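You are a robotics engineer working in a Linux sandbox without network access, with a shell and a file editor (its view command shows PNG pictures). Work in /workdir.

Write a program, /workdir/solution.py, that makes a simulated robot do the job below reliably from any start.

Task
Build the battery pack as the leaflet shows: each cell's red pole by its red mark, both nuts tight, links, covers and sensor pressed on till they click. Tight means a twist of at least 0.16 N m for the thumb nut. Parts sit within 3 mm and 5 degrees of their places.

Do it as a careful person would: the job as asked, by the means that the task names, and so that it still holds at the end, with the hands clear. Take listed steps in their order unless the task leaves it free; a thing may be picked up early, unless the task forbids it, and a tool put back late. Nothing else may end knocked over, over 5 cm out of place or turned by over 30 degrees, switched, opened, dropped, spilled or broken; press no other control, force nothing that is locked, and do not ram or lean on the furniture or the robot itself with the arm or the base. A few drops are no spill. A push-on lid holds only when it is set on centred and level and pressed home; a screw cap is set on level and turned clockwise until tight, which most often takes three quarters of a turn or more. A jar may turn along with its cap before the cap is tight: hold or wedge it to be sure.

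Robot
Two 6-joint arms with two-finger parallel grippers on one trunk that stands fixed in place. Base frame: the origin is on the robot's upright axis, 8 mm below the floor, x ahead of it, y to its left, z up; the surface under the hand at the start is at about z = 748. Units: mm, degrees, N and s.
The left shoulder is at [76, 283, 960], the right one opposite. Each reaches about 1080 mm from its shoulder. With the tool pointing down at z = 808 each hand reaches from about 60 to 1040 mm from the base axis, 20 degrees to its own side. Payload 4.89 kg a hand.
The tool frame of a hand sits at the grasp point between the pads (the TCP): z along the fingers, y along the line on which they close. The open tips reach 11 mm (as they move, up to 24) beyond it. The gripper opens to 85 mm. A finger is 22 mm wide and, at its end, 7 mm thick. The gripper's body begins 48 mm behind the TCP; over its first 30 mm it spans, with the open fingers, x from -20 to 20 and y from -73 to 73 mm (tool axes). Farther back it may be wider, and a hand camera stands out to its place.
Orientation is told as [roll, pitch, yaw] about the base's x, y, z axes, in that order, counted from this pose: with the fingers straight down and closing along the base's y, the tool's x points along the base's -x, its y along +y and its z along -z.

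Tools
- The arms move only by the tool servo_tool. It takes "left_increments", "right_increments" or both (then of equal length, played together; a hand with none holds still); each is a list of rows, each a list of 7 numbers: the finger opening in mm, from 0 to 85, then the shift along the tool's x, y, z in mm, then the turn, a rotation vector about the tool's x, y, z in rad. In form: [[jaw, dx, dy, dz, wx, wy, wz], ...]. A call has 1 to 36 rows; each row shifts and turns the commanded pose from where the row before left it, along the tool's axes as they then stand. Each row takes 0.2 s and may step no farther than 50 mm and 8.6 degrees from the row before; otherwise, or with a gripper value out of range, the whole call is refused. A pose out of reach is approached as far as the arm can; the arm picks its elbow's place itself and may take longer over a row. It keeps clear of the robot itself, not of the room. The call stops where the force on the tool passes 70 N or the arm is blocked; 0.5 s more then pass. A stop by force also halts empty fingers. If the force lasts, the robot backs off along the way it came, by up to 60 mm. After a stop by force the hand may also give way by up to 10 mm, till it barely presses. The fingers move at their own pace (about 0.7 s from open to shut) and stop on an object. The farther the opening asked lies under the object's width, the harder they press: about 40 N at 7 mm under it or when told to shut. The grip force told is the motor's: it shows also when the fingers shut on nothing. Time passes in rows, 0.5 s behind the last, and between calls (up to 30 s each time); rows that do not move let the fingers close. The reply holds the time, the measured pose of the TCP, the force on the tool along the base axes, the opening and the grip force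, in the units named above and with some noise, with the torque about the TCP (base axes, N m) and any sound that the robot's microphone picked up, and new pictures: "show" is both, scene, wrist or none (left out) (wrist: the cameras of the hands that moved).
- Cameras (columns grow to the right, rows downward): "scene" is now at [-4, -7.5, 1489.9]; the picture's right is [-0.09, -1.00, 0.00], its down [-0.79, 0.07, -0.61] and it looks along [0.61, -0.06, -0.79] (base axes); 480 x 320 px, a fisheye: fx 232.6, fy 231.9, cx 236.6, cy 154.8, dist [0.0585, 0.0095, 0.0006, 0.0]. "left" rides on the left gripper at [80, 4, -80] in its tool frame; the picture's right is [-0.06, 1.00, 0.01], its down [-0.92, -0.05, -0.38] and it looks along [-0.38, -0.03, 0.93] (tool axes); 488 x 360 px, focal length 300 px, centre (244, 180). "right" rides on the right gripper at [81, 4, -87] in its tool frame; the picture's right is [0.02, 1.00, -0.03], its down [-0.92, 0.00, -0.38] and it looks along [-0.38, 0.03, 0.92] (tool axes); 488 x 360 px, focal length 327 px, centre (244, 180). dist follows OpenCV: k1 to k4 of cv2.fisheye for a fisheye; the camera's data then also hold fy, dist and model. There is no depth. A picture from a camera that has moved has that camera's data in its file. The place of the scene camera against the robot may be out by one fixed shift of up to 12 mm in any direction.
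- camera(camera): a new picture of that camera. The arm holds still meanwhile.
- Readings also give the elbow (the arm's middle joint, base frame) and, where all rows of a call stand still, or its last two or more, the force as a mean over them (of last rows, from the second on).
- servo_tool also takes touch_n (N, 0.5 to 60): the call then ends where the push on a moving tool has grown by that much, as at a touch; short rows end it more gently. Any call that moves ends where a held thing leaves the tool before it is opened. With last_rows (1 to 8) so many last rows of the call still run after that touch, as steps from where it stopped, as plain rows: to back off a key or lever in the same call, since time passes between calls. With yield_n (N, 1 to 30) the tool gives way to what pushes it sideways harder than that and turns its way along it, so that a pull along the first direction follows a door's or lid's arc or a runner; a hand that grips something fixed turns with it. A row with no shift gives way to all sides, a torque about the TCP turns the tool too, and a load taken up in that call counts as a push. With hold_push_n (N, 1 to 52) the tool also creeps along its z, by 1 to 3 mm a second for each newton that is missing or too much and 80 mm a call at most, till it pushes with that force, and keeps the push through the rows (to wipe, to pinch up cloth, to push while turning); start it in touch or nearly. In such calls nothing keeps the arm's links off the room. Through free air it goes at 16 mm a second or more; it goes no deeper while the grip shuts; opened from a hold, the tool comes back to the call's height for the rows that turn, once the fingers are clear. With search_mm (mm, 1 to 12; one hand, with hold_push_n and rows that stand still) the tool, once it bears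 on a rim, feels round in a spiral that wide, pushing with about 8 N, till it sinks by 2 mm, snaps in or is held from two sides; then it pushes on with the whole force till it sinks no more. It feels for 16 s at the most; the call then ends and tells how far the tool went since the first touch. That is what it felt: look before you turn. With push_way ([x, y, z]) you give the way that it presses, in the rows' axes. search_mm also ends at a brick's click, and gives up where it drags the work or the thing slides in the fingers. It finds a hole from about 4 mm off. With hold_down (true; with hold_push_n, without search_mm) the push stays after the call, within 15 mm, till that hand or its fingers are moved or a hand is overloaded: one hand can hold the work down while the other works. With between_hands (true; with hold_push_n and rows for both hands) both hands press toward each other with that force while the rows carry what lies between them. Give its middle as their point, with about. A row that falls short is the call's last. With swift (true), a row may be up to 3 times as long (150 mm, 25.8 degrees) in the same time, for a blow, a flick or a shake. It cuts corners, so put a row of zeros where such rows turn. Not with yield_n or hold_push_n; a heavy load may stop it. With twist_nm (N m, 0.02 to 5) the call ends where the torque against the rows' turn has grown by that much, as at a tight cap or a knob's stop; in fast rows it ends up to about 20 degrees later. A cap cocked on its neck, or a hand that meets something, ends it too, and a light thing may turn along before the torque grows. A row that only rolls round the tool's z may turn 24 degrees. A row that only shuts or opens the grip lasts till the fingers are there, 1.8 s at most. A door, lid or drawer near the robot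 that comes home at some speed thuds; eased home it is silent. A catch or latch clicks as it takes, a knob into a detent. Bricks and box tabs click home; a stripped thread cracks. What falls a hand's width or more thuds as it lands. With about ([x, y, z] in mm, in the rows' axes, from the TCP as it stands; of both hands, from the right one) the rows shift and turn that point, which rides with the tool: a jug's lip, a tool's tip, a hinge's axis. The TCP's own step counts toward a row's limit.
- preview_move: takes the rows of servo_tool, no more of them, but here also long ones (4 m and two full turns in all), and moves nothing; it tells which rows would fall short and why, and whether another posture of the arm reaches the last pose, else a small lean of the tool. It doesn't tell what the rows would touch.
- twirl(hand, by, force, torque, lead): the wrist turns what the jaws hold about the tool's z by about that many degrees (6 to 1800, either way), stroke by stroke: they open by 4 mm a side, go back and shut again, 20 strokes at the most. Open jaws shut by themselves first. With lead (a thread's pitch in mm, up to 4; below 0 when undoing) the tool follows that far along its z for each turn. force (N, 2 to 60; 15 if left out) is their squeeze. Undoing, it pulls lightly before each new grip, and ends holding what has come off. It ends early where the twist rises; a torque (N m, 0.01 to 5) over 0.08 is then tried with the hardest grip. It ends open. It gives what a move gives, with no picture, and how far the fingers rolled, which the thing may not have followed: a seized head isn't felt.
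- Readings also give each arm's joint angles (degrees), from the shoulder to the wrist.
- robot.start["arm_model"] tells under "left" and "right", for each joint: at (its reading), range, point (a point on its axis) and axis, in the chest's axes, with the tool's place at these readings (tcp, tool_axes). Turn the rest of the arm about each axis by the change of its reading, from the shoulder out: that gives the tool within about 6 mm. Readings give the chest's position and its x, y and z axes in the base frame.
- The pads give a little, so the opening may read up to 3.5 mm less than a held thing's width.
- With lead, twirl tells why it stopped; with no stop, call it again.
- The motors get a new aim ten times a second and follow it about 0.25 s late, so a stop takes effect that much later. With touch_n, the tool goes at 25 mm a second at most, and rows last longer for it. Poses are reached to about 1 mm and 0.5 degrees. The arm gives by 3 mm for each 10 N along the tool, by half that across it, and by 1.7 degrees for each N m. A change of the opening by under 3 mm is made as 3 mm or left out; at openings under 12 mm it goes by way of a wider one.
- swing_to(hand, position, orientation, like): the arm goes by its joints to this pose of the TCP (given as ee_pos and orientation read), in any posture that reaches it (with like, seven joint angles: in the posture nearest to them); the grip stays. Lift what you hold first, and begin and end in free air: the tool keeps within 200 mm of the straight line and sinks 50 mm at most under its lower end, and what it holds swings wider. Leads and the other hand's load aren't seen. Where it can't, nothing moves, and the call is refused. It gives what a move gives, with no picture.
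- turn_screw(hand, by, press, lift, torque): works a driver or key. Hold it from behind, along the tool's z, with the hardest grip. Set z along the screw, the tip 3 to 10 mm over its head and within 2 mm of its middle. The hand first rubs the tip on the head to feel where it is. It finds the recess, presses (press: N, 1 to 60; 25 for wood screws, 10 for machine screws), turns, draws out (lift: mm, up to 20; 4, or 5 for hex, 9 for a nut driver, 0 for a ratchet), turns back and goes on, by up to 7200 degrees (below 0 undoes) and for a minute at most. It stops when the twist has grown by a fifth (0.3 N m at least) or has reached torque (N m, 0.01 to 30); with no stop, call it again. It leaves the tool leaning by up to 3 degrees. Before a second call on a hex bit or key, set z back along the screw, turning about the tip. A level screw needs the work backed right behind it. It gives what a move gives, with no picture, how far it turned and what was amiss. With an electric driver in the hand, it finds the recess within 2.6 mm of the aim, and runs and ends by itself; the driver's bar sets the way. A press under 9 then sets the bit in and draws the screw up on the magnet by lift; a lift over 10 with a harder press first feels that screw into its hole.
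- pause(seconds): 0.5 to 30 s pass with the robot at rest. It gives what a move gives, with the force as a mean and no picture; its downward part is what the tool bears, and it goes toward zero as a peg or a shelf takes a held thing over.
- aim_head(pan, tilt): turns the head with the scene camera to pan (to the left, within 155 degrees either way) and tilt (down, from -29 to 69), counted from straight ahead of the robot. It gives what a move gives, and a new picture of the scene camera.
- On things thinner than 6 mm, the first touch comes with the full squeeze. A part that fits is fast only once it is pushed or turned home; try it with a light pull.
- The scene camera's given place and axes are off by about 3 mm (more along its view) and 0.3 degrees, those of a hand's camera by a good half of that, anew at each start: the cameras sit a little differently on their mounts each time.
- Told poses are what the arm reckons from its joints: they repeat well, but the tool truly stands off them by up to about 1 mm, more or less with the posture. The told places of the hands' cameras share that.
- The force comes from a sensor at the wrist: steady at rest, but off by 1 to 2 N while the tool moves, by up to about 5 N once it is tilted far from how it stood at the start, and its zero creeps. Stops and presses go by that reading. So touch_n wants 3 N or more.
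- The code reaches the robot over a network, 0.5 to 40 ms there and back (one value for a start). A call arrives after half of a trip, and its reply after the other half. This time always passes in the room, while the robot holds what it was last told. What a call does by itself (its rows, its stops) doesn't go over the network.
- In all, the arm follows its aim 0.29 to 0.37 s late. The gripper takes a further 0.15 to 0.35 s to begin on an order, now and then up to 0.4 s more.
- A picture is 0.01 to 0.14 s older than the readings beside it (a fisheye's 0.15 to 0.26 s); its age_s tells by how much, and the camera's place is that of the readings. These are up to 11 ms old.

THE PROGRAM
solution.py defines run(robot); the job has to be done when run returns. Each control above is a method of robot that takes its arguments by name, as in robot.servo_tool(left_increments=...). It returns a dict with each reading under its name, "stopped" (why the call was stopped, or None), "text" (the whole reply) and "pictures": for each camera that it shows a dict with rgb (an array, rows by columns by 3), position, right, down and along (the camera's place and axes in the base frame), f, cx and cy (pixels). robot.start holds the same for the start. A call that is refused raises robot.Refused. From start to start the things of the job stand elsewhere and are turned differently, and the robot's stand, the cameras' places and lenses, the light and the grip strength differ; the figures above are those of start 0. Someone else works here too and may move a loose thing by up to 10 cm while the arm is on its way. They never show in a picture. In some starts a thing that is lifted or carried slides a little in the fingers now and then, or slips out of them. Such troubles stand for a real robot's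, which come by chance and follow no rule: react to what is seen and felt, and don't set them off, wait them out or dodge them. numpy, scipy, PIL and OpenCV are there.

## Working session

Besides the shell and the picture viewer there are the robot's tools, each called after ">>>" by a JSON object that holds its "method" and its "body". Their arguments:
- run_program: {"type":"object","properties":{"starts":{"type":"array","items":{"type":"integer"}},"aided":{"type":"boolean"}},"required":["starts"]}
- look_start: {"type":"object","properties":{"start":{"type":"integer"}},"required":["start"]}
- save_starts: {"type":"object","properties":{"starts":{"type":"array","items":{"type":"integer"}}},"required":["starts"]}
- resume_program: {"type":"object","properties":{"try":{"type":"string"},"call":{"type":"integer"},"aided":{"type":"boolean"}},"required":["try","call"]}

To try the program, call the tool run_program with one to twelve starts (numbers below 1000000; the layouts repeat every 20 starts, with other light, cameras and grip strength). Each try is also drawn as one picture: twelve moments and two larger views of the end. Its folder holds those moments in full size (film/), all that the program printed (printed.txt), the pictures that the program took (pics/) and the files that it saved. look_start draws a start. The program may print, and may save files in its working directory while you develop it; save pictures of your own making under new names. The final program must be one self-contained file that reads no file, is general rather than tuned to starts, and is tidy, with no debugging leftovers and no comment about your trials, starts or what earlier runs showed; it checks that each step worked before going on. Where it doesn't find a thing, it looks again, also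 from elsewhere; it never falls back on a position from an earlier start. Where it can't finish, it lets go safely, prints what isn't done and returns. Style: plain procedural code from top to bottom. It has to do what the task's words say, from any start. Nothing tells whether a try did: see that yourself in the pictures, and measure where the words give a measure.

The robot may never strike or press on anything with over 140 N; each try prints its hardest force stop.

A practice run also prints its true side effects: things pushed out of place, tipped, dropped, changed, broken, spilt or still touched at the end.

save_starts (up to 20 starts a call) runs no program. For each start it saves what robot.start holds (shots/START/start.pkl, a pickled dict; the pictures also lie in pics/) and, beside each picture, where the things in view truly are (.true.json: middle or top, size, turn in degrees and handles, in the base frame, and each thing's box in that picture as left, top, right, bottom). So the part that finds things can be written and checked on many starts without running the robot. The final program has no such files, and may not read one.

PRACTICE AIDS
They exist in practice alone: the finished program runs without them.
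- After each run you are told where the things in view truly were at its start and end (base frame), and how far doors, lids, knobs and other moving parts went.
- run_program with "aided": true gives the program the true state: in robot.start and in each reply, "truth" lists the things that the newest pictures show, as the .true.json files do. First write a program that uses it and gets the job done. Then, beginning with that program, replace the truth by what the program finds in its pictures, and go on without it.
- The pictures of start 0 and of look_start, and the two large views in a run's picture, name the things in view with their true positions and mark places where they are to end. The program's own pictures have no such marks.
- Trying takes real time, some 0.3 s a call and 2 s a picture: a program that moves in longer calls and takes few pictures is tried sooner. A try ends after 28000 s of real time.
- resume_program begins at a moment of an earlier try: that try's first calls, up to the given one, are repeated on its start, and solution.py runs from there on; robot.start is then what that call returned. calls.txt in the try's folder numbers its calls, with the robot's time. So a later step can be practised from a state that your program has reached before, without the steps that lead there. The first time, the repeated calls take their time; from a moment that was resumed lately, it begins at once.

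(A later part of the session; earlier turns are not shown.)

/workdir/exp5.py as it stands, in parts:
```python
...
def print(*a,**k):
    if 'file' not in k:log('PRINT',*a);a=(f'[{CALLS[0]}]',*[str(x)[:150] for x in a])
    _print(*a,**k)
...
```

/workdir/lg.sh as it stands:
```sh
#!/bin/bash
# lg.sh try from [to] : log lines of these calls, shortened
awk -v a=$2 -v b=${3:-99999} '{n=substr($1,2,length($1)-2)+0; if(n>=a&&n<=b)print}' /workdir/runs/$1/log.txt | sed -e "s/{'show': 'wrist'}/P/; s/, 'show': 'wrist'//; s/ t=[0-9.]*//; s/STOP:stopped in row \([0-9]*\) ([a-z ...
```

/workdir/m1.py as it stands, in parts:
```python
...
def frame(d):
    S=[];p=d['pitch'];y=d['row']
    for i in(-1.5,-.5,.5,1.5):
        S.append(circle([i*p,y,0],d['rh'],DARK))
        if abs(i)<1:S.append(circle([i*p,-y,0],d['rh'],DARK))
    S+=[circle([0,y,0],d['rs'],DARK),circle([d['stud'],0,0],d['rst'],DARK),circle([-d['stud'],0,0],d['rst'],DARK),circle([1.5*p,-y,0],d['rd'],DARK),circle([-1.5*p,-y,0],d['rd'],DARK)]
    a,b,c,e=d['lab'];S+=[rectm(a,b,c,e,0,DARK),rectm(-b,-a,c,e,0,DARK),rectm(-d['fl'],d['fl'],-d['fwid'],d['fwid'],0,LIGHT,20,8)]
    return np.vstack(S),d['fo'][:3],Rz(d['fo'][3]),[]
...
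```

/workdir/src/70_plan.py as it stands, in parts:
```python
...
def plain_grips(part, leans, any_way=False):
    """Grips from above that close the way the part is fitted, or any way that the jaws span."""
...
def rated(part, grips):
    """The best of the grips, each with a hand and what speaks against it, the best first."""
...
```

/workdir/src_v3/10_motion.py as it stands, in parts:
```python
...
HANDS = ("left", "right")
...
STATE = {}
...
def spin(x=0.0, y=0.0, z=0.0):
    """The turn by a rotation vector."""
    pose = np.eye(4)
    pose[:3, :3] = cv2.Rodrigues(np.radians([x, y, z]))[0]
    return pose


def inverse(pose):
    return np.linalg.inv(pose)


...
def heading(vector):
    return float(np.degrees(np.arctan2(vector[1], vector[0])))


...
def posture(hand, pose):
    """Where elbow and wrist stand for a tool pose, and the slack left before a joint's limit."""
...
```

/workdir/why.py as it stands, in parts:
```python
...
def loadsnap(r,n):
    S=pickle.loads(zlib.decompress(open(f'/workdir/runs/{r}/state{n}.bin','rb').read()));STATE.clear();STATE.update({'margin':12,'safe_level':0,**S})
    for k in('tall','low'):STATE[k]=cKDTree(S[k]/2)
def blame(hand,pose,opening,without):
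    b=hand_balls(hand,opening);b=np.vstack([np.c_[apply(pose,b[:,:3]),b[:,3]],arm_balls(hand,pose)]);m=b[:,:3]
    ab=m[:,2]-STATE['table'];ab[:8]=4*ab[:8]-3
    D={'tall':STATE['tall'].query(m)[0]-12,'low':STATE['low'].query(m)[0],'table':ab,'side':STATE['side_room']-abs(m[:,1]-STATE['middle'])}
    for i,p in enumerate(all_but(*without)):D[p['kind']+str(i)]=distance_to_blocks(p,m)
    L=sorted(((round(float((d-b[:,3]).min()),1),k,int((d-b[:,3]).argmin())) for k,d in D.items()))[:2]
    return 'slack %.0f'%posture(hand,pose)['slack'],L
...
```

```bash
cd /workdir && export OMP_NUM_THREADS=1 OPENBLAS_NUM_THREADS=1 && cat > ev.sh <<'E'
#!/bin/bash
# ev.sh try from [to] : only the events
W=400 ./lg.sh $1 $2 $3 | grep " plan \|PRINT\| lies \| where \|STOP\|WAY\|leant\| new \|fit take\|fit hold\|out of reach" | grep -v "tighten\|where case\|where frame.*tilt 0.0\|where holder" | sed -e 's/ F \[.*STOP:stopped in row/ STOP/; s/ moved \[[^]]*\]\( \[[^]]*\]\)\?//; s/on_edge //' | cut -c1-${W:-130}
E
chmod +x ev.sh; grep -c leant runs/031*/log.txt | grep -v :0; grep -h WAY runs/031*/log.txt | head -20; grep "limit" runs/031_start13/log.txt | cut -c1-250; ./ev.sh 031_start8 440 | head -42
```

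```text
[1]   NOWAY left [ 679.1  357.  1165. ] [ 380.1   314.92 1365.  ]
[2]   TIGHTWAY right room -27 -27 29 [ 671.66 -377.1  1165.  ]
[386]   TIGHTWAY right room 67 -2 -2 [802.96 -57.45 785.82]
[1]   TIGHTWAY left room -101 -101 29 [ 596.6  478.4 1165. ]
[463]   NOWAY right [ 723.37   70.67 1019.4 ] [ 584.34  187.75 1005.28]
[466]   NOWAY right [640.37 107.56 824.39] [583.08 222.35 831.35]
[466]   NOWAY right [640.37 107.56 824.39] [580.22 261.08 877.31]
[470]   NOWAY right [625.89 134.78 803.66] [568.67 213.86 831.76]
[470]   NOWAY right [625.89 134.78 803.66] [575.33 252.14 883.91]
[470]   NOWAY right [625.89 134.78 803.66] [550.65 239.82 880.47]
[500]   TIGHTWAY right room 8 -18 -18 [621.87 160.86 795.74]
[503]   TIGHTWAY right room -7 -7 30 [621.85 160.99 855.74]
[507]   TIGHTWAY right room 8 -19 -19 [621.89 161.19 795.32]
[510]   TIGHTWAY right room -7 -7 30 [621.71 161.1  855.35]
[514]   TIGHTWAY right room 8 -19 -19 [621.97 161.03 795.53]
[517]   TIGHTWAY right room -7 -7 30 [621.88 160.9  855.81]
[521]   TIGHTWAY right room 8 -19 -19 [621.84 161.1  795.54]
[524]   TIGHTWAY right room -7 -7 29 [621.93 161.04 855.57]
[528]   TIGHTWAY right room 9 -19 -19 [621.89 161.19 795.6 ]
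[531]   TIGHTWAY right room -7 -7 84 [621.79 160.98 855.58]
[447] advance>bear_down r 18 {'touch_n': 56} t=1799.0 [669.9, -45.5, 843.6] F [-2.8, -0.5, 6.0] T [-0.08, 0.19, -0.03] w 15.6 73.4 STOP:stopped in row 13 (right hand): the force on the tool passed its limit at 72 N (the readin 
[443] fit take sensor 0.94 at [708.08 96.55 746.31] yaw -13.3 tilt 109.9
[448] fit hold sensor 0.91 at [708.21 122.4 779.38]
[454] fit hold sensor 0.92 at [708.65 122.18 751.32]
[455] carry>insert r 4 {'hold_push_n': 10,'search_mm': 2,'push_way': [0.7738402097265062,-0.004421796739562944,0.6333654375824679]
[460] where sensor 0.96 at [708.79 120.96 744.61] yaw -129.9 tilt 1.4
[460] plan sensor right lean 1 fuss 0 cost 8 table [680. 21.88 733.13]
[462] fit take sensor 0.94 at [708.72 120.85 744.61] yaw -129.9 tilt 1.4
[466] fit hold sensor 0.94 at [679.75 21.83 763.25]
[473] where sensor 0.94 at [680.14 22.27 739.83] yaw -179.4 tilt 0.1
[473] plan sensor right lean 0 fuss 0 cost 4 table [680. 21.88 733.13]
[475] fit take sensor 0.97 at [679.93 21.9 739.82] yaw -179.4 tilt 0.1
[479] fit hold sensor 0.80 at [679.85 21.85 763.36]
[486] where sensor 0.95 at [679.95 22.68 739.87] yaw 179.8 tilt 0.2
[486] plan sensor right lean 0 fuss 0 cost 4 table [680. 21.88 733.13]
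[488] fit take sensor 0.98 at [679.97 22.23 739.87] yaw 179.8 tilt 0.2
[492] fit hold sensor 0.88 at [680.28 21.65 762.51]
[499] where sensor 0.97 at [679.7 22.23 739.52] yaw -179.6 tilt 0.3
[499] plan sensor right lean 0 fuss 0 cost 4 table [680. 21.88 733.13]
[501] fit take sensor 0.99 at [679.79 21.96 739.52] yaw -179.6 tilt 0.3
[505] fit hold sensor 0.86 at [680.07 21.9 762.17]
[512] where sensor 0.98 at [680. 22.44 739.91] yaw 180.0 tilt 0.1
[512] plan sensor right lean 0 fuss 0 cost 4 table [680. 21.88 733.13]
[514] fit take sensor 0.98 at [679.73 21.97 739.9 ] yaw 180.0 tilt 0.1
[518] fit hold sensor 0.88 at [680.26 22.04 762.73]
[525] where sensor 0.98 at [679.56 22.19 739.79] yaw -179.9 tilt 0.3
[525] plan sensor right lean 0 fuss 0 cost 4 table [680. 21.88 733.13]
[527] fit take sensor 0.99 at [679.47 22.08 739.79] yaw -179.9 tilt 0.3
[531] fit hold sensor 0.84 at [679.85 21.15 762.44]
[538] where sensor 0.98 at [679.73 21.96 739.8 ] yaw -179.8 tilt 0.3
[538] plan sensor right lean 0 fuss 0 cost 4 table [680. 21.88 733.13]
[540] fit take sensor 0.98 at [679.74 21.64 739.79] yaw -179.8 tilt 0.3
[544] fit hold sensor 0.91 at [680.33 21.82 762.56]
[551] where sensor 0.96 at [680.73 22.44 739.75] yaw -179.8 tilt 0.1
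[551] plan sensor right lean 0 fuss 0 cost 4 table [680. 21.88 733.13]
[553] fit take sensor 0.96 at [680.56 22.03 739.75] yaw -179.8 tilt 0.1
[557] fit hold sensor 0.78 at [679.59 22.07 761.82]
[564] where sensor 0.97 at [679.22 22.36 739.7 ] yaw 179.8 tilt 0.1
[564] plan sensor right lean 0 fuss 0 cost 4 table [680. 21.88 733.13]
[566] fit take sensor 0.99 at [679.19 22.09 739.7 ] yaw 179.8 tilt 0.1
[570] fit hold sensor 0.85 at [680.68 21.72 762.72]
[577] where sensor 0.96 at [680.42 22.03 739.73] yaw 180.0 tilt 0.1
[577] plan sensor right lean 0 fuss 0 cost 4 table [680. 21.88 733.13]
```

```bash
cd /workdir && export OMP_NUM_THREADS=1 OPENBLAS_NUM_THREADS=1 && ls runs/031_start8/state4[4-9]*; cat > t19.py <<'E'
from why import *
np.set_printoptions(precision=2,suppress=True,linewidth=200)
loadsnap('031_start8',sorted(glob.glob('runs/031_start8/state45*'))[-1][-7:-4])
step=next(s for s in STATE['steps'] if not s['done']);part=step['part'];base=[p for p in STATE['parts'] if p['kind']=='frame'][0];seat=base['pose']@step['seat']
print(part['pose'],STATE['scale'])
G=rated(part,plain_grips(part,[0]));print([(g['hand'][0],round(g['cost'])) for g in G[:30]])
for h in HANDS:
  g=[g for g in G if g['hand']==h][0]
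  for t in (0,180):
    goal=seat@spin(z=90-heading(g['hold'][1])+t);p=goal@inverse(g['hold']);print(h,t,'roll %.0f'%posture(h,p)['roll'],blame(h,p,g['width']+5,[part]))
E
python t19.py; ./ev.sh 031_start3 395 503 | grep -v NOWAY | head -40
```

```text
runs/031_start8/state458.bin
runs/031_start8/state470.bin
runs/031_start8/state483.bin
runs/031_start8/state496.bin
[[ -0.64   0.77   0.01 708.81]
 [ -0.77  -0.64  -0.02 123.02]
 [ -0.01  -0.02   1.   744.75]
 [  0.     0.     0.     1.  ]] 1.0028394407804995
[('r', 2), ('r', 2), ('r', 2), ('r', 2), ('r', 2), ('r', 2), ('r', 2), ('r', 2), ('r', 2), ('r', 2), ('r', 2), ('r', 2), ('r', 2), ('r', 2), ('r', 2), ('r', 2), ('r', 2), ('r', 2), ('r', 2), ('r', 2), ('r', 2), ('l', 6), ('l', 6), ('l', 6), ('l', 6), ('l', 6), ('l', 6), ('l', 6), ('l', 6), ('l', 6)]
left 0 roll -109 ('slack 68', [(3.1, 'link12', 3), (3.1, 'link13', 0)])
left 180 roll 71 ('slack 68', [(3.1, 'link12', 4), (3.1, 'link13', 7)])
right 0 roll -70 ('slack -11', [(3.1, 'link12', 3), (3.1, 'link13', 0)])
right 180 roll 110 ('slack -11', [(3.1, 'link12', 4), (3.1, 'link13', 7)])
[396] fit take link 0.96 at [ 756.18 -100.43 746.24] yaw 21.0 tilt 90.0
[400] insert>travel>follow r 31 P [730.6,-63.3,914.4] STOP 9 (right hand): the held thing left the tool; the commanded pose is now
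[400] PRINT link: the right hand met something on its way
[407] new link [671 40 749]2.70 [682 34 761]1.36
[411] lies link 0.85 lead 0.68 at [670.91 41.06 739.29] z axis [0. 0. 1.]
[411] plan link right lean 0 fuss 0 cost 9 frame [555.07 108.03 822.27]
[415] fit take link 0.89 at [671.46 40.84 739.27] yaw -35.6 tilt 0.0
[419] fit hold link 0.80 at [555.06 108.39 857.12]
[429] lies sensor 0.87 lead 0.06 at [625.64 -20.06 745.06] z axis [-0.11 -0.99 0. ]
[433] lies sensor 0.89 lead 0.47 at [625.58 -20.13 745.1 ] z axis [-0.11 -0.99 0. ]
[433] plan sensor left lean 34 fuss 0 cost 28 holder [707.68 69.04 749.38]
[438] fit take sensor 0.95 at [625.2 -20.58 745.06] yaw -6.3 tilt 90.0
[443] fit hold sensor 0.88 at [708.11 69.74 785.91]
[449] where sensor 0.90 at [707.34 69.62 750.81] yaw 169.7 tilt 0.2
[449] plan sensor right lean 0 fuss 0 cost 10 frame [585.63 110.25 822.3 ]
[454] fit take sensor 0.87 at [707.33 69.11 750.82] yaw 169.7 tilt 0.2
[458] insert>travel>follow r 36 P [646.1,89.9,994.8] STOP 19 (right hand): the held thing left the tool; the commanded pose is now
[458] PRINT sensor: the right hand met something on its way
[465] new sensor [621 175 741]1.49 [622 174 749]1.33
[468] lies sensor 0.91 lead 0.08 at [629.05 177.35 745.11] z axis [-0.88 -0.47 0. ]
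[471] lies sensor 0.82 lead 0.06 at [629.06 177.52 745.24] z axis [-0.89 -0.47 -0. ]
[471] plan sensor right lean 45 fuss 0 cost 2122 holder [707.57 69.79 750.61]
[471] PRINT sensor: no hand gets at it
[475] where sensor 0.87 at [629.04 177.49 745.22] yaw 118.3 tilt 90.0
[475] plan sensor right lean 45 fuss 0 cost 2127 holder [707.57 69.79 750.61]
[475] plan sensor right lean 45 fuss 0 cost 2127 holder [707.57 69.79 750.61]
[475] plan sensor right lean 45 fuss 0 cost 2127 holder [707.57 69.79 750.61]
[475] PRINT sensor: no hand gets at it
[479] where sensor 0.92 at [628.88 177.41 745.24] yaw 118.3 tilt 90.0
[479] plan sensor right lean 45 fuss 0 cost 2127 holder [707.57 69.79 750.61]
[479] plan sensor right lean 45 fuss 0 cost 2127 holder [707.57 69.79 750.61]
[479] plan sensor right lean 45 fuss 0 cost 2127 holder [707.57 69.79 750.61]
[479] plan sensor right lean 45 fuss 0 cost 2127 holder [707.57 69.79 750.61]
[479] plan sensor right lean 45 fuss 0 cost 2127 holder [707.57 69.79 750.61]
[479] PRINT sensor: no hand gets at it
[483] where sensor 0.90 at [629.1 177.33 745.13] yaw 118.4 tilt 90.0
[483] plan sensor right lean 45 fuss 0 cost 2127 holder [707.57 69.79 750.61]
[483] plan sensor right lean 45 fuss 0 cost 2127 holder [707.57 69.79 750.61]
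[483] plan sensor right lean 45 fuss 0 cost 2127 holder [707.57 69.79 750.61]
[483] plan sensor right lean 45 fuss 0 cost 2127 holder [707.57 69.79 750.61]
```

```bash
cd /workdir && wc -l src/* && cat src/55_room* src/60_travel*
```

```text
  210 src/10_motion.py
   82 src/20_view.py
  189 src/30_shapes.py
  197 src/40_fit.py
  155 src/50_find.py
  129 src/55_room.py
  145 src/60_travel.py
   76 src/65_survey.py
  220 src/70_plan.py
  284 src/80_handle.py
   23 src/85_search.py
  152 src/90_main.py
 1862 total
# ---------------------------------------------------------------- what is in the way

# Tall things are charted some 15 mm too wide, so the hand's margin from them may shrink where a part lies close by.
TALL_MARGINS = (12, 5, -2, -9, -15)
ARM_RADIUS = 62.0


def edge_agreement(views, greys, grid):
    """How well the edges in the views coincide when they are laid onto a level grid."""
    total, power, seen = 0j, 0.0, 0.0
    for view, grey in zip(views, greys):
        image, shown = from_above(view, grey, grid)
        shown = cv2.erode(shown.astype(np.float32), np.ones((7, 7)))
        image = cv2.GaussianBlur(image, (0, 0), 0.8)
        slope = (cv2.Sobel(image, -1, 1, 0) + 1j * cv2.Sobel(image, -1, 0, 1)) / 8
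        slope *= shown / (np.abs(slope) + 0.03)
        total, power, seen = total + slope, power + np.abs(slope) ** 2, seen + shown
    common = cv2.blur(np.abs(total) ** 2 - power, (7, 7))
    return common / cv2.blur((seen + 1) * (power + 0.015 * seen) + 0.1, (7, 7))


def tall_things(views):
    """Points above the table at which the views agree better than anywhere else along their rays."""
    grids = [level_grid(*WORK_AREA, 3, STATE["table"] + height) for height in range(0, 330, 7)]
    greys = [cv2.GaussianBlur(np.log(balanced(view).min(2) + 0.15), (0, 0), 0.7) for view in views]
    agreement = np.array([edge_agreement(views, greys, grid) for grid in grids], np.float32)
    likely = agreement > 0.3
    points, scores = np.concatenate([grid[where] for grid, where in zip(grids, likely)]), agreement[likely]
    wins, bare, seen = 0.0, 0.0, 0.0
    for view, grey in zip(views, greys):
        size = view["rgb"].shape[1::-1]
        best = np.max([cv2.warpPerspective(layer, level_homography(view, grid), size)
                       for layer, grid in zip(agreement, grids)], 0)
        pixels = project(view, points)[:, ::-1].T
        shown = ndimage.map_coordinates(open_sight(view), pixels, order=0)
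        wins, seen = wins + shown * (scores > ndimage.map_coordinates(best, pixels, order=1) - 0.03), seen + shown
        plain = (colour_map(view, "table") > 0.5) & (cv2.morphologyEx(grey, cv2.MORPH_GRADIENT, np.ones((5, 5))) < 0.1)
        bare = bare + shown * ndimage.map_coordinates(plain, pixels, order=0)
    points = points[(wins > 0.6 * seen) & (wins > 3) & (bare < 0.15 * seen) & (points[:, 2] > STATE["table"] + 30)]
    return points[cKDTree(points).query_ball_point(points, 20, return_length=True) > 40]


def low_things(views):
    """Points on whatever covers a patch of the table."""
    grid = level_grid(*WORK_AREA, 2.5, STATE["table"] + 3)
    share, seen = colour_share("table", views, grid)
    return grid[ndimage.binary_opening((share < 0.25) & (seen > 1), np.ones((2, 2)))] + 5 * UP


def distance_to(part, points):
    """How far the points are from the box round a part."""
    box, local = corners_of(part["kind"]), apply(inverse(part["pose"]), points)
    return np.linalg.norm(local - np.clip(local, box.min(0), box.max(0)), axis=-1)


def chart_room(tall, low):
    """Keeps what else stands on the table, apart from the parts."""
    for part in STATE["parts"]:
        tall, low = tall[distance_to(part, tall) > 35], low[distance_to(part, low) > 6]
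    columns = [tall[tall[:, 2] - drop > STATE["table"] + 25] - drop * UP for drop in range(0, 320, 12)]
    STATE["tall"] = cKDTree(np.unique(np.round(np.vstack(columns) / 12), axis=0) * 12)
    STATE["low"] = cKDTree(low)


def hand_balls(hand, opening):
    """Balls that cover the hand, as rows of x, y, z in the tool's frame and radius; the pads' ends come first."""
    half, tip = opening / 2, tip_reach(opening)
    balls = [(x, side * (half + 3.5), tip - 3.5, 3.5) for side in (-1, 1) for x in (-8, -3, 3, 8)]
    for side in (-1, 1):
        balls += [(x, side * (half + 6.3), tip - back, 6.3) for x in (-5, 5) for back in (13, 21, 30, 39)]
        balls += [(0, side * (half + 15), tip - back, 17) for back in (58, 76)]
    balls += [(0, y, z, 25) for y in (-50, -25, 0, 25, 50) for z in (-72, -98)]
    balls += [(0, 0, z, 48) for z in (-130, -165, -200)] + [(-43, 0, -101, 29), (52, 0, -115, 25)]
    return np.array(balls + [(*(STATE[hand]["mount"][:3, 3] + (3, 0, -15)), 32)])


def arm_balls(hand, pose):
    elbow, wrist, knuckle, head = posture(hand, pose)["joints"]
    middles = np.vstack([np.linspace(elbow, wrist, 7), np.linspace(wrist, knuckle, 3)[1:], np.linspace(knuckle, head, 3)[1:]])
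    return np.c_[middles, np.full(len(middles), ARM_RADIUS)]


def part_balls(kind):
    """Balls that fill the box round a part."""
    low, high = corners_of(kind).min(0), corners_of(kind).max(0)
    radius = min(np.min(high - low) / 2, 7)
    middles = lattice(*[np.linspace(a + radius, b - radius, int((b - a - 2 * radius) / 12 + 1.99)) for a, b in zip(low, high)])
    return np.c_[middles, np.full(len(middles), radius)]


def free_distance(points, without=(), margin=TALL_MARGINS[0]):
    """How far each point is from everything on the table."""
    distances = [STATE["tall"].query(points, distance_upper_bound=150)[0] - margin,
                 STATE["low"].query(points, distance_upper_bound=120)[0]]
    distances += [distance_to_blocks(part, points) for part in all_but(*without)]
    return np.min(distances, 0)


def distance_to_blocks(part, points):
    local = apply(inverse(part["pose"]), points)
    return np.min([np.linalg.norm(local - np.clip(local, low, high), axis=-1)
                   for low, high in np.array(SHAPES[part["kind"]]["blocks"]) * STATE["scale"]], 0)


def parked(hand):
    """Where a hand waits while the other one works."""
    base = STATE[hand]["arm"]["base"]
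    return shift(base[0] + 320, 0.75 * base[1] + 0.4 * STATE["middle"], STATE["table"] + 620) @ DOWNWARD


def clearance(hand, poses, opening, without=()):
    """For each tool pose, how far hand, arm and load stay from things, table, the sides and the other arm."""
    balls, load = hand_balls(hand, opening), STATE[hand]["load"]
    if load and not any(load is part for part in without):
        carried = part_balls(load["kind"])
        balls = np.vstack([balls, np.c_[apply(STATE[hand]["hold"], carried[:, :3]), carried[:, 3]]])
        without = [load, *without]
    balls = np.array([np.vstack([np.c_[apply(pose, balls[:, :3]), balls[:, 3]], arm_balls(hand, pose)]) for pose in poses])
    middles = balls[..., :3]
    above = middles[..., 2] - STATE["table"]
    above[:, :8] = 4 * above[:, :8] - 3
    other = HANDS[hand == "left"]
    rival = np.vstack([arm_balls(other, parked(other))[:, :3], apply(parked(other), [(0, 0, -20), (30, 0, -110)])])
    margins = np.where(balls[..., 3] < ARM_RADIUS, STATE["margin"], max(STATE["margin"], 8))
    distances = [free_distance(middles, without, margins), above, cKDTree(rival).query(middles)[0] - 100,
                 STATE["side_room"] - np.abs(middles[..., 1] - STATE["middle"])]
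    return np.min(np.min(distances, 0) - balls[..., 3], 1)


# ---------------------------------------------------------------- moving about and looking

IMPOSSIBLE = 1000.0


def strain(hand, poses, opening, without=(), wanted=15.0):
    """What speaks against each pose: a joint near its limit, or too little room."""
    slack = np.array([posture(hand, pose)["slack"] for pose in poses])
    costs = np.maximum(0, 25 - slack) + IMPOSSIBLE * (slack < 2)
    if np.any(slack >= 2):
        room = clearance(hand, np.array(poses)[slack >= 2], opening, without)
        costs[slack >= 2] += 60 * np.maximum(0, 1 - room / wanted) ** 2 + IMPOSSIBLE * (room < wanted / 3 - 2.5)
    return costs


def within_reach(hand, pose):
    """The pose, shifted toward or away from the shoulder as far as the arm needs."""
    if posture(hand, pose)["slack"] >= 2:
        return pose
    outward, roll = unit((pose[:3, 3] - STATE[hand]["arm"]["base"])[:2]), posture(hand, pose)["roll"]
    for step in sorted(range(-300, 301, 10), key=abs):
        moved = with_roll(hand, shift(*outward * step) @ pose, roll)
        if posture(hand, moved)["slack"] >= 2:
            return moved
    return pose


def route(hand, start, goal, level, pace):
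    """Up to a level, across, and down."""
    first, last = (within_reach(hand, raised(pose, max(0, level - pose[2, 3]))) for pose in (start, goal))
    path = [start]
    for one, other in ((start, first), (first, last), (last, goal)):
        for pose in sweep(hand, one, other, pace):
            path += straight(path[-1], within_reach(hand, pose), pace + 1)
        path.append(path[-1])
    return path[1:] + straight(path[-1], goal, pace)


def free_way(hand, goal):
    """The lowest free way for a hand to a pose, if there is one."""
    side = STATE[hand]
    start, opening = side["aim"], side["opening"] if side["load"] else side["jaw"]
    lowest, options = max(min(start[2, 3], goal[2, 3]), STATE["safe_level"]), []
    for level in np.arange(lowest, max(lowest + 1, STATE["table"] + 500), 30):
        path = np.array([start] + route(hand, start, goal, level, 20))
        room, wanted = clearance(hand, path, opening), 18
        for end in (0, -1):
            gone = [np.linalg.norm((pose - path[end])[:2, 3]) + 2 * apart(pose, path[end])[1] for pose in path]
            wanted = np.minimum(wanted, room[end] - 2 + 0.25 * np.array(gone))
        options.append((np.max(wanted - room), level))
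        if options[-1][0] <= 0:
            break
    lack, level = min(options)
    return [start, *route(hand, start, goal, level, 25 if side["load"] else 40)] if lack < 9 else []


def follow(hand, path, show=None):
    """Leads a hand along a way and makes sure that it has got to the end."""
    if not path:
        raise Trouble(f"the {hand} hand has no free way to the place")
    side, goal = STATE[hand], path[-1]
    for _ in range(2):
        reply = play({hand: path + [goal]}, show=show)
        trim_aim(hand)
        if reply["stopped"]:
            STATE["safe_level"] = min(side["pose"][2, 3] + 80, STATE["table"] + 350)
            raise Trouble(f"the {hand} hand met something on its way")
        if apart(side["pose"], goal)[0] < 4:
            return
        if apart(side["pose"], goal)[0] > 25:
            break
        path = straight(side["aim"], goal, 10)
    raise Trouble(f"the {hand} hand did not get where it was sent")


def travel(hand, goal, show=None):
    follow(hand, free_way(hand, goal), show)


def ready_fingers(hand, opening):
    """Sets the opening of the empty fingers for the next way, rising first if they need more room to move."""
    side = STATE[hand]
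    if abs(opening - side["opening"]) > 2:
        poses = [within_reach(hand, raised(side["aim"], height)) for height in range(0, 121, 20)]
        room = np.min([clearance(hand, poses, width) for width in np.linspace(side["opening"], opening, 4)], 0)
        rise = np.argmax(room >= min(8, room.max() - 2))
        if rise:
            play({hand: [step for lower, upper in zip(poses, poses[1:rise + 1]) for step in straight(lower, upper)]})
    side["jaw"] = opening


def eye_poses(hand, eye, target):
    """The tool poses that put the hand's camera at a place, looking at a point, and what speaks against each."""
    way = unit(np.subtract(target, eye))
    camera = shift(*eye) @ spin(*unit(np.cross(-UP, way)) * angle_between(-UP, way)) @ DOWNWARD
    poses = [camera @ spin(z=roll) @ spin(x=-4) @ inverse(STATE[hand]["mount"]) for roll in range(0, 360, 15)]
    now = posture(hand, STATE[hand]["aim"])["roll"]
    effort = [0.5 * angle_between(pose[:3, 2], -UP) + 0.05 * abs(posture(hand, pose)["roll"] - now) for pose in poses]
    return poses, strain(hand, poses, 85, wanted=30) + effort


def look_from(hand, eyes, target):
    """Takes a picture of a point from the first of the places that the camera can get to, if there is one."""
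    for eye in eyes:
        poses, costs = eye_poses(hand, eye, target)
        if costs.min() < IMPOSSIBLE:
            take_turn(hand)
            ready_fingers(hand, 85)
            path = free_way(hand, poses[np.argmin(costs)])
            if path:
                follow(hand, path, show="wrist")
                return [STATE[hand]["view"]]
    return []


def sight_blocked(eye, target):
    """How badly tall things and parts stand between an eye and a point."""
    tall = STATE["tall"].query(np.linspace(eye, target, 14)[:-3])[0].min() < 25
    return 2 * tall + any(behind(eye, target[None], part["pose"], np.array(SHAPES[part["kind"]]["blocks"]) * STATE["scale"])[0]
                          for part in STATE["parts"] if distance_to_blocks(part, target) > 2)


def look_round(hand, target, distance, ways):
    """Pictures of a point from several ways, each given as a heading and an angle from the upright."""
    views = []
    for azimuth, slant in ways:
        eyes = [target + apply(spin(z=azimuth + aside) @ spin(y=slant * steeper), UP) * distance * farther
                for steeper in (1, 0.7, 0.3) for farther in (1, 1.25, 1.6) for aside in (0, 25, -25, 55, -55)]
        views += look_from(hand, (eye for badly in (0, 1) for eye in eyes if sight_blocked(eye, target) == badly), target)
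    return views


def park(hand):
    """Takes a hand up and out of the other's way."""
    ready_fingers(hand, 85)
    travel(hand, parked(hand))


def take_turn(hand):
    """Parks the hand that worked last when the other one is to work."""
    if STATE["working"] not in (hand, None):
        park(STATE["working"])
    STATE["working"] = hand
```

```bash
cd /workdir && cat src/70_plan* src/90_main*
```

```text
# ---------------------------------------------------------------- choosing how to grip

FITTED_ASLANT = ("barrier", "link", "red cover", "black cover")
GRIP_FLOOR = {"barrier": 44, "cell": 49, "frame": 0.9, "nut": 4, "link": 4, "sensor": 17.5, "red cover": 6, "black cover": 6}


def stands_upright(part):
    return part["pose"][2, 2] > 0.8


def resting_frame(part):
    """A frame under the part's middle with z along its most upright way, and the part's size along the frame's axes."""
    kind, axes = part["kind"], part["pose"][:3, :3]
    size = np.ptp(np.array(SHAPES[kind]["blocks"][0], float), axis=0) * STATE["scale"]
    if kind in ROUND and abs(axes[2, 2]) < 0.8:
        across = unit(np.cross(axes[:, 2], UP))
        axes = np.c_[across, np.cross(axes[:, 2], across), axes[:, 2]]
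    up = int(np.argmax(np.abs(axes[2])))
    along = 0 if up == 2 else 2
    x, z = axes[:, along], axes[:, up] * np.sign(axes[2, up])
    frame = shift(*(centre_of(part) - z * size[up] / 2))
    frame[:3, :3] = np.c_[x, np.cross(z, x), z]
    return frame, size[[along, 3 - up - along, up]]


def grips_at(frame, lean, width, along, floor):
    """The two tool poses that lean toward the frame's x, with the pads' lowest corner at a given place."""
    pose = frame @ shift(along, 0, floor) @ spin(y=lean) @ shift(-11, 0, tip_reach(width))
    return [{"pose": pose @ spin(z=flip) @ DOWNWARD, "width": width, "span": width, "askew": np.eye(4), "fuss": 0.0}
            for flip in (0, 180) if width < 70]


def plain_grips(part, leans, any_way=False):
    """Grips from above that close the way the part is fitted, or any way that the jaws span."""
    kind, (frame, size) = part["kind"], resting_frame(part)
    floor = GRIP_FLOOR[kind] * STATE["scale"] if stands_upright(part) else max(1.0, size[2] - 22)
    if kind in ROUND and abs(part["pose"][2, 2]) > 0.8:
        yaws = range(0, 360, 15)
    elif any_way and kind not in ROUND:
        yaws = (0, 90, 180, 270)
    else:
        yaws = (90, 270) if kind == "barrier" else (0, 180)
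    grips = []
    for yaw in yaws:
        for lean in [lean for lean in leans if lean or yaw < 180]:
            slope, high, width = np.tan(np.radians(lean + 0.01)), (size[2] - floor) / 2, size[int(yaw % 180 == 0)]
            along = (min(high / slope, 22 * np.hypot(1, slope) - high * slope) - high * slope) / 2
            for aside in (0, -25, 25, -50, 50) if kind == "frame" else (0,):
                grips += [dict(grip, fuss=lean + 0.3 * abs(aside))
                          for grip in grips_at(frame @ spin(z=yaw), lean, width, along + aside, floor)]
    return grips


def rough_grips(part):
    """Grips that are off the middle, leaning or askew: good enough to move a part out of a tight place."""
    frame, size = resting_frame(part)
    dice, height, grips = np.random.default_rng(part.get("awkward", 0)), size[2], []
    for _ in range(2500):
        yaw = dice.choice(range(0, 360, 5 if part["kind"] in ROUND and abs(part["pose"][2, 2]) > 0.8 else 90))
        length, width = size[:2] if yaw % 180 == 0 else size[1::-1]
        along, floor = dice.uniform((-length / 2, max(1, height - 24)), (length / 2 + 16, max(1, height / 2 - 3, height - 14)))
        lean, tilt, twist = dice.uniform(0, 55), dice.choice((-12, 0, 12)), dice.choice((-20, 0, 20))
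        for grip in grips_at(np.eye(4), lean, width, along, floor):
            pad = apply(grip["pose"], lattice(np.arange(-10.5, 11), 0, tip_reach(width) - np.arange(0.5, 30)))
            touched = pad[(np.abs(pad[:, 0]) < length / 2) & (pad[:, 2] < height)]
            if len(touched) > min(80, 9 * height) and (length > 30 or touched[:, 0].min() < -2 and touched[:, 0].max() > 2):
                pivot = frame @ spin(z=yaw) @ shift(*touched.mean(0))
                askew = pivot @ spin(z=twist) @ spin(x=tilt) @ inverse(pivot)
                grips.append(dict(grip, pose=askew @ frame @ spin(z=yaw) @ grip["pose"], askew=askew, span=width + 0.25 * abs(twist),
                                  fuss=20 + 0.3 * lean + abs(tilt) + 0.5 * abs(twist) + 0.5 * abs(touched[:, 0].mean())))
    return grips


def righting_grips(part):
    """Slanted grips on a lying part that leave the fingers clear of the table after a quarter turn."""
    frame, size = resting_frame(part)
    if part["pose"][2, 2] < -0.8:
        turns = [(yaw, size[[1, 0, 2]]) for yaw in (range(0, 360, 30) if part["kind"] in ROUND else (90, 270))]
    else:
        turns = [(yaw, size) for yaw in ((0, 180) if part["kind"] == "barrier" else (0,))]
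    foot = 38 * STATE["scale"] if part["kind"] == "barrier" else 1.2
    grips = []
    for yaw, (length, width, height) in turns:
        for lean in (34, 39, 45, 51, 56):
            along = max(22 * np.cos(np.radians(lean)) + foot - length / 2, length / 2 - 14)
            for grip in grips_at(frame @ spin(z=yaw), lean, width, along, max(1.0, height / 2 - 12)):
                grips.append(dict(grip, frame=frame @ spin(z=yaw) @ spin(y=90)))
    return grips


def bother(hand, point):
    """What speaks against using this hand at a place: a change of hands, or reaching far across."""
    beyond = (STATE["middle"] - point[1]) * np.sign(STATE[hand]["arm"]["base"][1])
    return 6 * (hand != STATE["working"]) + 0.06 * max(0, beyond)


def rated(part, grips):
    """The best of the grips, each with a hand and what speaks against it, the best first."""
    options = []
    for hand in HANDS:
        extra = bother(hand, centre_of(part))
        for span in {grip["span"] for grip in grips}:
            same, gaps = [grip for grip in grips if grip["span"] == span], (16, 8)
            costs = np.array([strain(hand, [grip["pose"] for grip in same], span + gap, [part], 7) + (16 - gap) for gap in gaps])
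            options += [dict(grip, hand=hand, opening=span + gaps[cost.argmin()], cost=cost.min() + grip["fuss"] + extra)
                        for grip, cost in zip(same, costs.T)]
    options = sorted(options, key=lambda grip: grip["cost"])[:60]
    for grip in options:
        pose = grip["pose"]
        grip["hold"] = inverse(pose) @ grip["askew"] @ part["pose"]
        grip["on_socket"] = part["kind"] not in LAID_IN and abs(grip["hold"][1, 2]) > 0.7
        grip["cost"] += strain(grip["hand"], [pose @ shift(z=-45), raised(pose, 30)], grip["opening"], [part], 10).max()
        misses = [apart(pose @ shift(z=20), failed @ shift(z=20)) for failed in STATE["failed"]]
        grip["cost"] += 60 * grip["on_socket"] + sum(45 + 45 * (angle < 25) for distance, angle in misses if distance < 12)
    return sorted(options, key=lambda grip: grip["cost"])


def cheapest(plans):
    return min(plans, key=lambda plan: plan["cost"], default={"cost": 9 * IMPOSSIBLE})


def with_goal(part, grip, goals, extra=0.0):
    """The grip with the best of these poses to bring the part to."""
    poses = np.array(goals) @ inverse(grip["hold"])
    costs = strain(grip["hand"], poses, grip["width"] + 5, [part], 3) + extra
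    costs += strain(grip["hand"], raised(poses, 60), grip["width"], [part], 10)
    costs += [0.02 * abs(posture(grip["hand"], pose)["roll"]) + bother(grip["hand"], pose[:3, 3]) / 2 for pose in poses]
    return dict(grip, goal=goals[costs.argmin()], cost=grip["cost"] + costs.min())


def plan_fitting(part, seat):
    """The best grip with which a part can go straight into its seat."""
    kind, plans = part["kind"], []
    if stands_upright(part):
        choices = [plain_grips(part, [lean]) for lean in ((0,) if kind in ("nut", "sensor") else (0, 10, 20, 30))]
    else:
        choices = [righting_grips(part)] * int(kind in FITTED_ASLANT and part["pose"][2, 2] > -0.8)
    for grips in choices:
        for grip in rated(part, grips)[:8]:
            turns = (0, 180) if kind in ("barrier", "link") else (0,)
            if kind in ROUND:
                squared = 90 - heading(grip["hold"][1])
                turns = squared + np.arange(0, 360, 180 if kind == "sensor" else 30)
            goals = [seat @ spin(z=turn) for turn in turns]
            if kind == "barrier":
                goals += [goal @ shift(*2 * middle_of(kind)) @ spin(y=180) for goal in goals]
            plans.append(with_goal(part, grip, goals, 0 if stands_upright(part) else 45))
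        if cheapest(plans)["cost"] < 40:
            break
    return cheapest(plans)


def free_spots(part, count):
    """Open places on the table, well within reach and near the part and the case, with what speaks against each."""
    points = level_grid((400, STATE["middle"] - 480), (820, STATE["middle"] + 480), 20, STATE["table"] + 15).reshape(-1, 3)
    points = points[[cv2.pointPolygonTest(STATE["bench"], tuple(point[:2]), True) > -40 for point in points]]
    room = free_distance(points, [part]) - np.ptp(corners_of(part["kind"]), axis=0)[:2].max() / 2
    costs = 0.5 * np.maximum(0, 80 - room)
    costs += 0.02 * sum(np.linalg.norm(points - centre_of(thing), axis=1) for thing in (part, STATE["case"]))
    spots = []
    for index in np.argsort(costs):
        if len(spots) < count and all(np.linalg.norm(points[index] - spot) > 70 for spot, _ in spots):
            spots.append((points[index], costs[index]))
    return spots


def table_goals(part, frame, spots, step):
    """Poses of the part on these spots with the frame's z upright, and what speaks against each."""
    kind = part["kind"]
    rest, balls = on_table(kind, inverse(frame) @ part["pose"]), part_balls(kind)
    goals = np.concatenate([turned_copies([rest], middle_of(kind), spot, step) for spot, _ in spots])
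    room = np.min(free_distance(np.array([apply(goal, balls[:, :3]) for goal in goals]), [part]) - balls[:, 3], 1)
    return goals, np.repeat([cost for _, cost in spots], 360 // step) + IMPOSSIBLE * (room < 15)


def plan_righting(part):
    """The best way to stand a lying part up on the table, or the sensor in its holder."""
    spots, plans = free_spots(part, 6), []
    holder = [known for known in STATE["parts"] if known["kind"] == "holder" and part["kind"] == "sensor"]
    for grip in rated(part, righting_grips(part))[:8]:
        if holder and part["pose"][2, 2] > -0.8:
            goals, costs = [holder[0]["pose"] @ shift(z=11.4 * STATE["scale"]) @ spin(z=yaw) for yaw in range(0, 360, 15)], 0
            grip["base"] = holder[0]
        else:
            goals, costs = table_goals(part, grip["frame"], spots, 30)
        poses = np.array(goals) @ inverse(grip["hold"])
        costs = costs + strain(grip["hand"], poses, grip["width"] + 10, [part, *holder], 12)
        costs += strain(grip["hand"], poses @ shift(z=-50), grip["width"] + 10, [part], 12)
        costs += [0.03 * apart(pose, grip["pose"])[1] + bother(grip["hand"], pose[:3, 3]) / 2 for pose in poses]
        plans.append(dict(grip, goal=goals[costs.argmin()], cost=grip["cost"] + costs.min()))
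    return cheapest(plans)


def plan_shifting(part):
    """The best way to move a part, as it lies, to where it is easy to get at."""
    goals, costs = table_goals(part, resting_frame(part)[0], free_spots(part, 3), 45)
    real = part["pose"]
    for index, goal in enumerate(goals):
        part["pose"] = goal
        costs[index] += cheapest(rated(part, plain_grips(part, (0,)) if stands_upright(part) else righting_grips(part)))["cost"]
    part["pose"] = real
    grips = rated(part, plain_grips(part, (0, 10, 20, 30), any_way=True))
    if cheapest(grips)["cost"] > 100:
        grips = grips[:3] + rated(part, rough_grips(part))
    return cheapest(with_goal(part, grip, goals, costs) for grip in grips[:8])


def make_plan(part, base, seat):
    """The next thing to do with a part: fit it, stand it up, or first move it to where it is better seen and reached."""
    kind, upright = part["kind"], stands_upright(part)
    if part.pop("misfit", False):
        return plan_shifting(part)
    plan = dict(plan_fitting(part, base["pose"] @ seat), base=base)
    for planner, allowed in ((plan_righting, kind != "barrier" and not upright), (plan_shifting, kind != "barrier" or not upright)):
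        if allowed and plan["cost"] > 160:
            other = planner(part)
            plan = other if other["cost"] + 120 < plan["cost"] else plan
    return plan


# ---------------------------------------------------------------- the job

def leaflet_steps():
    """The parts in the leaflet's order, each with the thing that takes it and its seat there."""
    steps = [("barrier", "case", (x, 0, RIB), 0) for x in (-PITCH, 0, PITCH)]
    steps += [("cell", "case", (BAYS[bay], 0, FLOOR), 180 * (bay % 2)) for bay in (0, 2, 1, 3)]
    steps += [("frame", "case", (0, 0, DECK), 0)]
    steps += [("nut", "frame", (x, 0, LID - DECK), 0) for x in (-STUD, STUD)]
    steps += [(kind, "frame", (x, y, LID - DECK), 0) for kind, x, y in (
        ("link", -PITCH, ROW), ("link", PITCH, ROW), ("link", 0, -ROW),
        ("sensor", 0, ROW), ("red cover", BAYS[3], -ROW), ("black cover", BAYS[0], -ROW))]
    return [{"kind": kind, "base": base, "seat": shift(*np.multiply(place, STATE["scale"])) @ spin(z=yaw),
             "part": None, "tight": False, "done": False}
            for kind, base, place, yaw in steps]


def in_seat(part, seat, height):
    """Whether the part stands square over its seat, and less than this high above it."""
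    kind, local = part["kind"], inverse(seat) @ part["pose"]
    offset = apply(local, middle_of(kind)) - middle_of(kind)
    upright = abs(local[2, 2]) if kind == "barrier" else local[2, 2]
    along = 1 if kind in ROUND else abs(local[0, 0]) if kind in ("barrier", "link") else local[0, 0]
    return np.hypot(*offset[:2]) < 3 and -4 < offset[2] < height and min(upright, along) > 0.99


def next_part(kind, base):
    """The loose part of this kind that lies nearest, unless no hand got at it."""
    loose = [part for part in STATE["parts"] if part["kind"] == kind and not part.get("fitted")]
    return min(loose, key=lambda part: (part.get("awkward", 0), np.linalg.norm(centre_of(part) - centre_of(base))),
               default={"kind": kind, "pose": STATE["case"]["pose"], "sure": False, "lost": True})


def carry(step, base):
    """Takes the step's part to its seat or a move nearer to it; gives the hand if it now holds the part in its seat."""
    part = step["part"]
    for STATE["margin"] in TALL_MARGINS[:1 + 2 * part.get("awkward", 0)]:
        plan = make_plan(part, base, step["seat"])
        if plan["cost"] < IMPOSSIBLE:
            break
    STATE["margin"] = TALL_MARGINS[0]
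    if plan["cost"] >= IMPOSSIBLE:
        part["awkward"], step["part"] = part.get("awkward", 0) + 1, None
        raise Trouble("no hand gets at it")
    hand = plan["hand"]
    if "base" in plan:
        seat = inverse(plan["base"]["pose"]) @ plan["goal"]
        measure_base(hand, plan["base"])
    take(part, plan)
    if in_seat(part, base["pose"] @ step["seat"], entered_below(part["kind"])):
        return hand
    lift(hand, 30)
    if "base" in plan:
        insert(hand, plan["base"], seat)
    else:
        set_down(hand, plan["goal"])
    return hand if plan.get("base") is base else let_go(hand)


def advance(step, base):
    """Does the next thing that a step needs; tells whether its part is now in for good."""
    kind = step["kind"]
    part = step["part"] = step["part"] or next_part(kind, base)
    enough = SEEN if part["sure"] else CLEAR
    if part.pop("lost", False) or inspect(part) <= enough:
        find_again(part)
    seat = base["pose"] @ step["seat"]
    if STATE["clicked"] or (kind in LAID_IN or step["tight"]) and in_seat(part, seat, 2.5):
        return True
    if kind != "nut" and in_seat(part, seat, entered_below(kind)):
        press_home(part, [12] if kind in LAID_IN else [30, 45, 59])
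        return STATE["clicked"]
    hand = carry(step, base)
    if not hand:
        return False
    seat = base["pose"] @ step["seat"]
    if kind == "nut":
        step["tight"] = tighten(hand, seat)
    elif kind not in LAID_IN:
        bear_down(hand, [14, 28, 42, 56])
    let_go(hand)
    part["pose"], on_edge = fit_edges(kind, seat, [STATE[hand]["view"]], (0.5, 0.5, 2, 0, 0, 0.3), all_but(part), reaches=(3, 2))
    return STATE["clicked"] or (kind in LAID_IN or step["tight"]) and on_edge > 0.45 and in_seat(part, seat, 2.0)


def free_hands():
    """After some trouble: puts back what a hand still holds, or else lets go where it is, and gets clear."""
    for hand in HANDS:
        side, part = STATE[hand], STATE[hand]["load"]
        if not part:
            continue
        stay(hand, 4)
        if side["opening"] < 1.5:
            below = [place for place in side["places"] if np.linalg.norm((side["pose"] @ side["hold"] - place)[:2, 3]) < 10]
            part["pose"] = below[0] if below else moved_to(part["pose"], [*side["pose"][:2, 3], STATE["table"]])
            part.update(lost=not below, sure=part["kind"] in LAID_IN)
            side["load"] = None
            go(hand, raised(side["aim"], 60), 12)
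        elif grip_fits(hand) and not STATE["clicked"] and not side.pop("putting back", False):
            side["putting back"] = True
            lift(hand, 45)
            set_down(hand, side["places"][0])
            let_go(hand)
        else:
            go(hand, raised(side["aim"], -200), 5, touch_n=3)
            let_go(hand)
            part["sure"] = False
        side.pop("putting back", None)


def build():
    """Works through the leaflet; a step that fails is tried afresh from what is then seen."""
    for step in STATE["steps"]:
        base = next(part for part in STATE["parts"] if part["kind"] == step["base"])
        STATE.update(clicked=False, failed=[], searches=0)
        for _ in range(14):
            if not step["done"] and STATE["searches"] < 3:
                try:
                    free_hands()
                    step["done"] = advance(step, base)
                except Trouble as trouble:
                    print(f"{step['kind']}: {trouble}")
        if not step["done"]:
            return
        step["part"].update(fitted=True, pose=base["pose"] @ step["seat"])


def wind_up():
    """Puts down what is still held, takes the hands clear and tells how far the job has got."""
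    for _ in range(3):
        try:
            free_hands()
            take_turn(None)
            break
        except Trouble as trouble:
            print(trouble)
    missing = [step["kind"] for step in STATE["steps"] if not step["done"]]
    print("not done: " + ", ".join(missing) if missing else "the pack is built")


def run(robot):
    try:
        begin(robot)
        take_stock()
        for hand in HANDS[::-1]:
            calibrate(hand)
        STATE["steps"] = leaflet_steps()
        build()
    except Trouble as trouble:
        print(trouble)
    wind_up()
```

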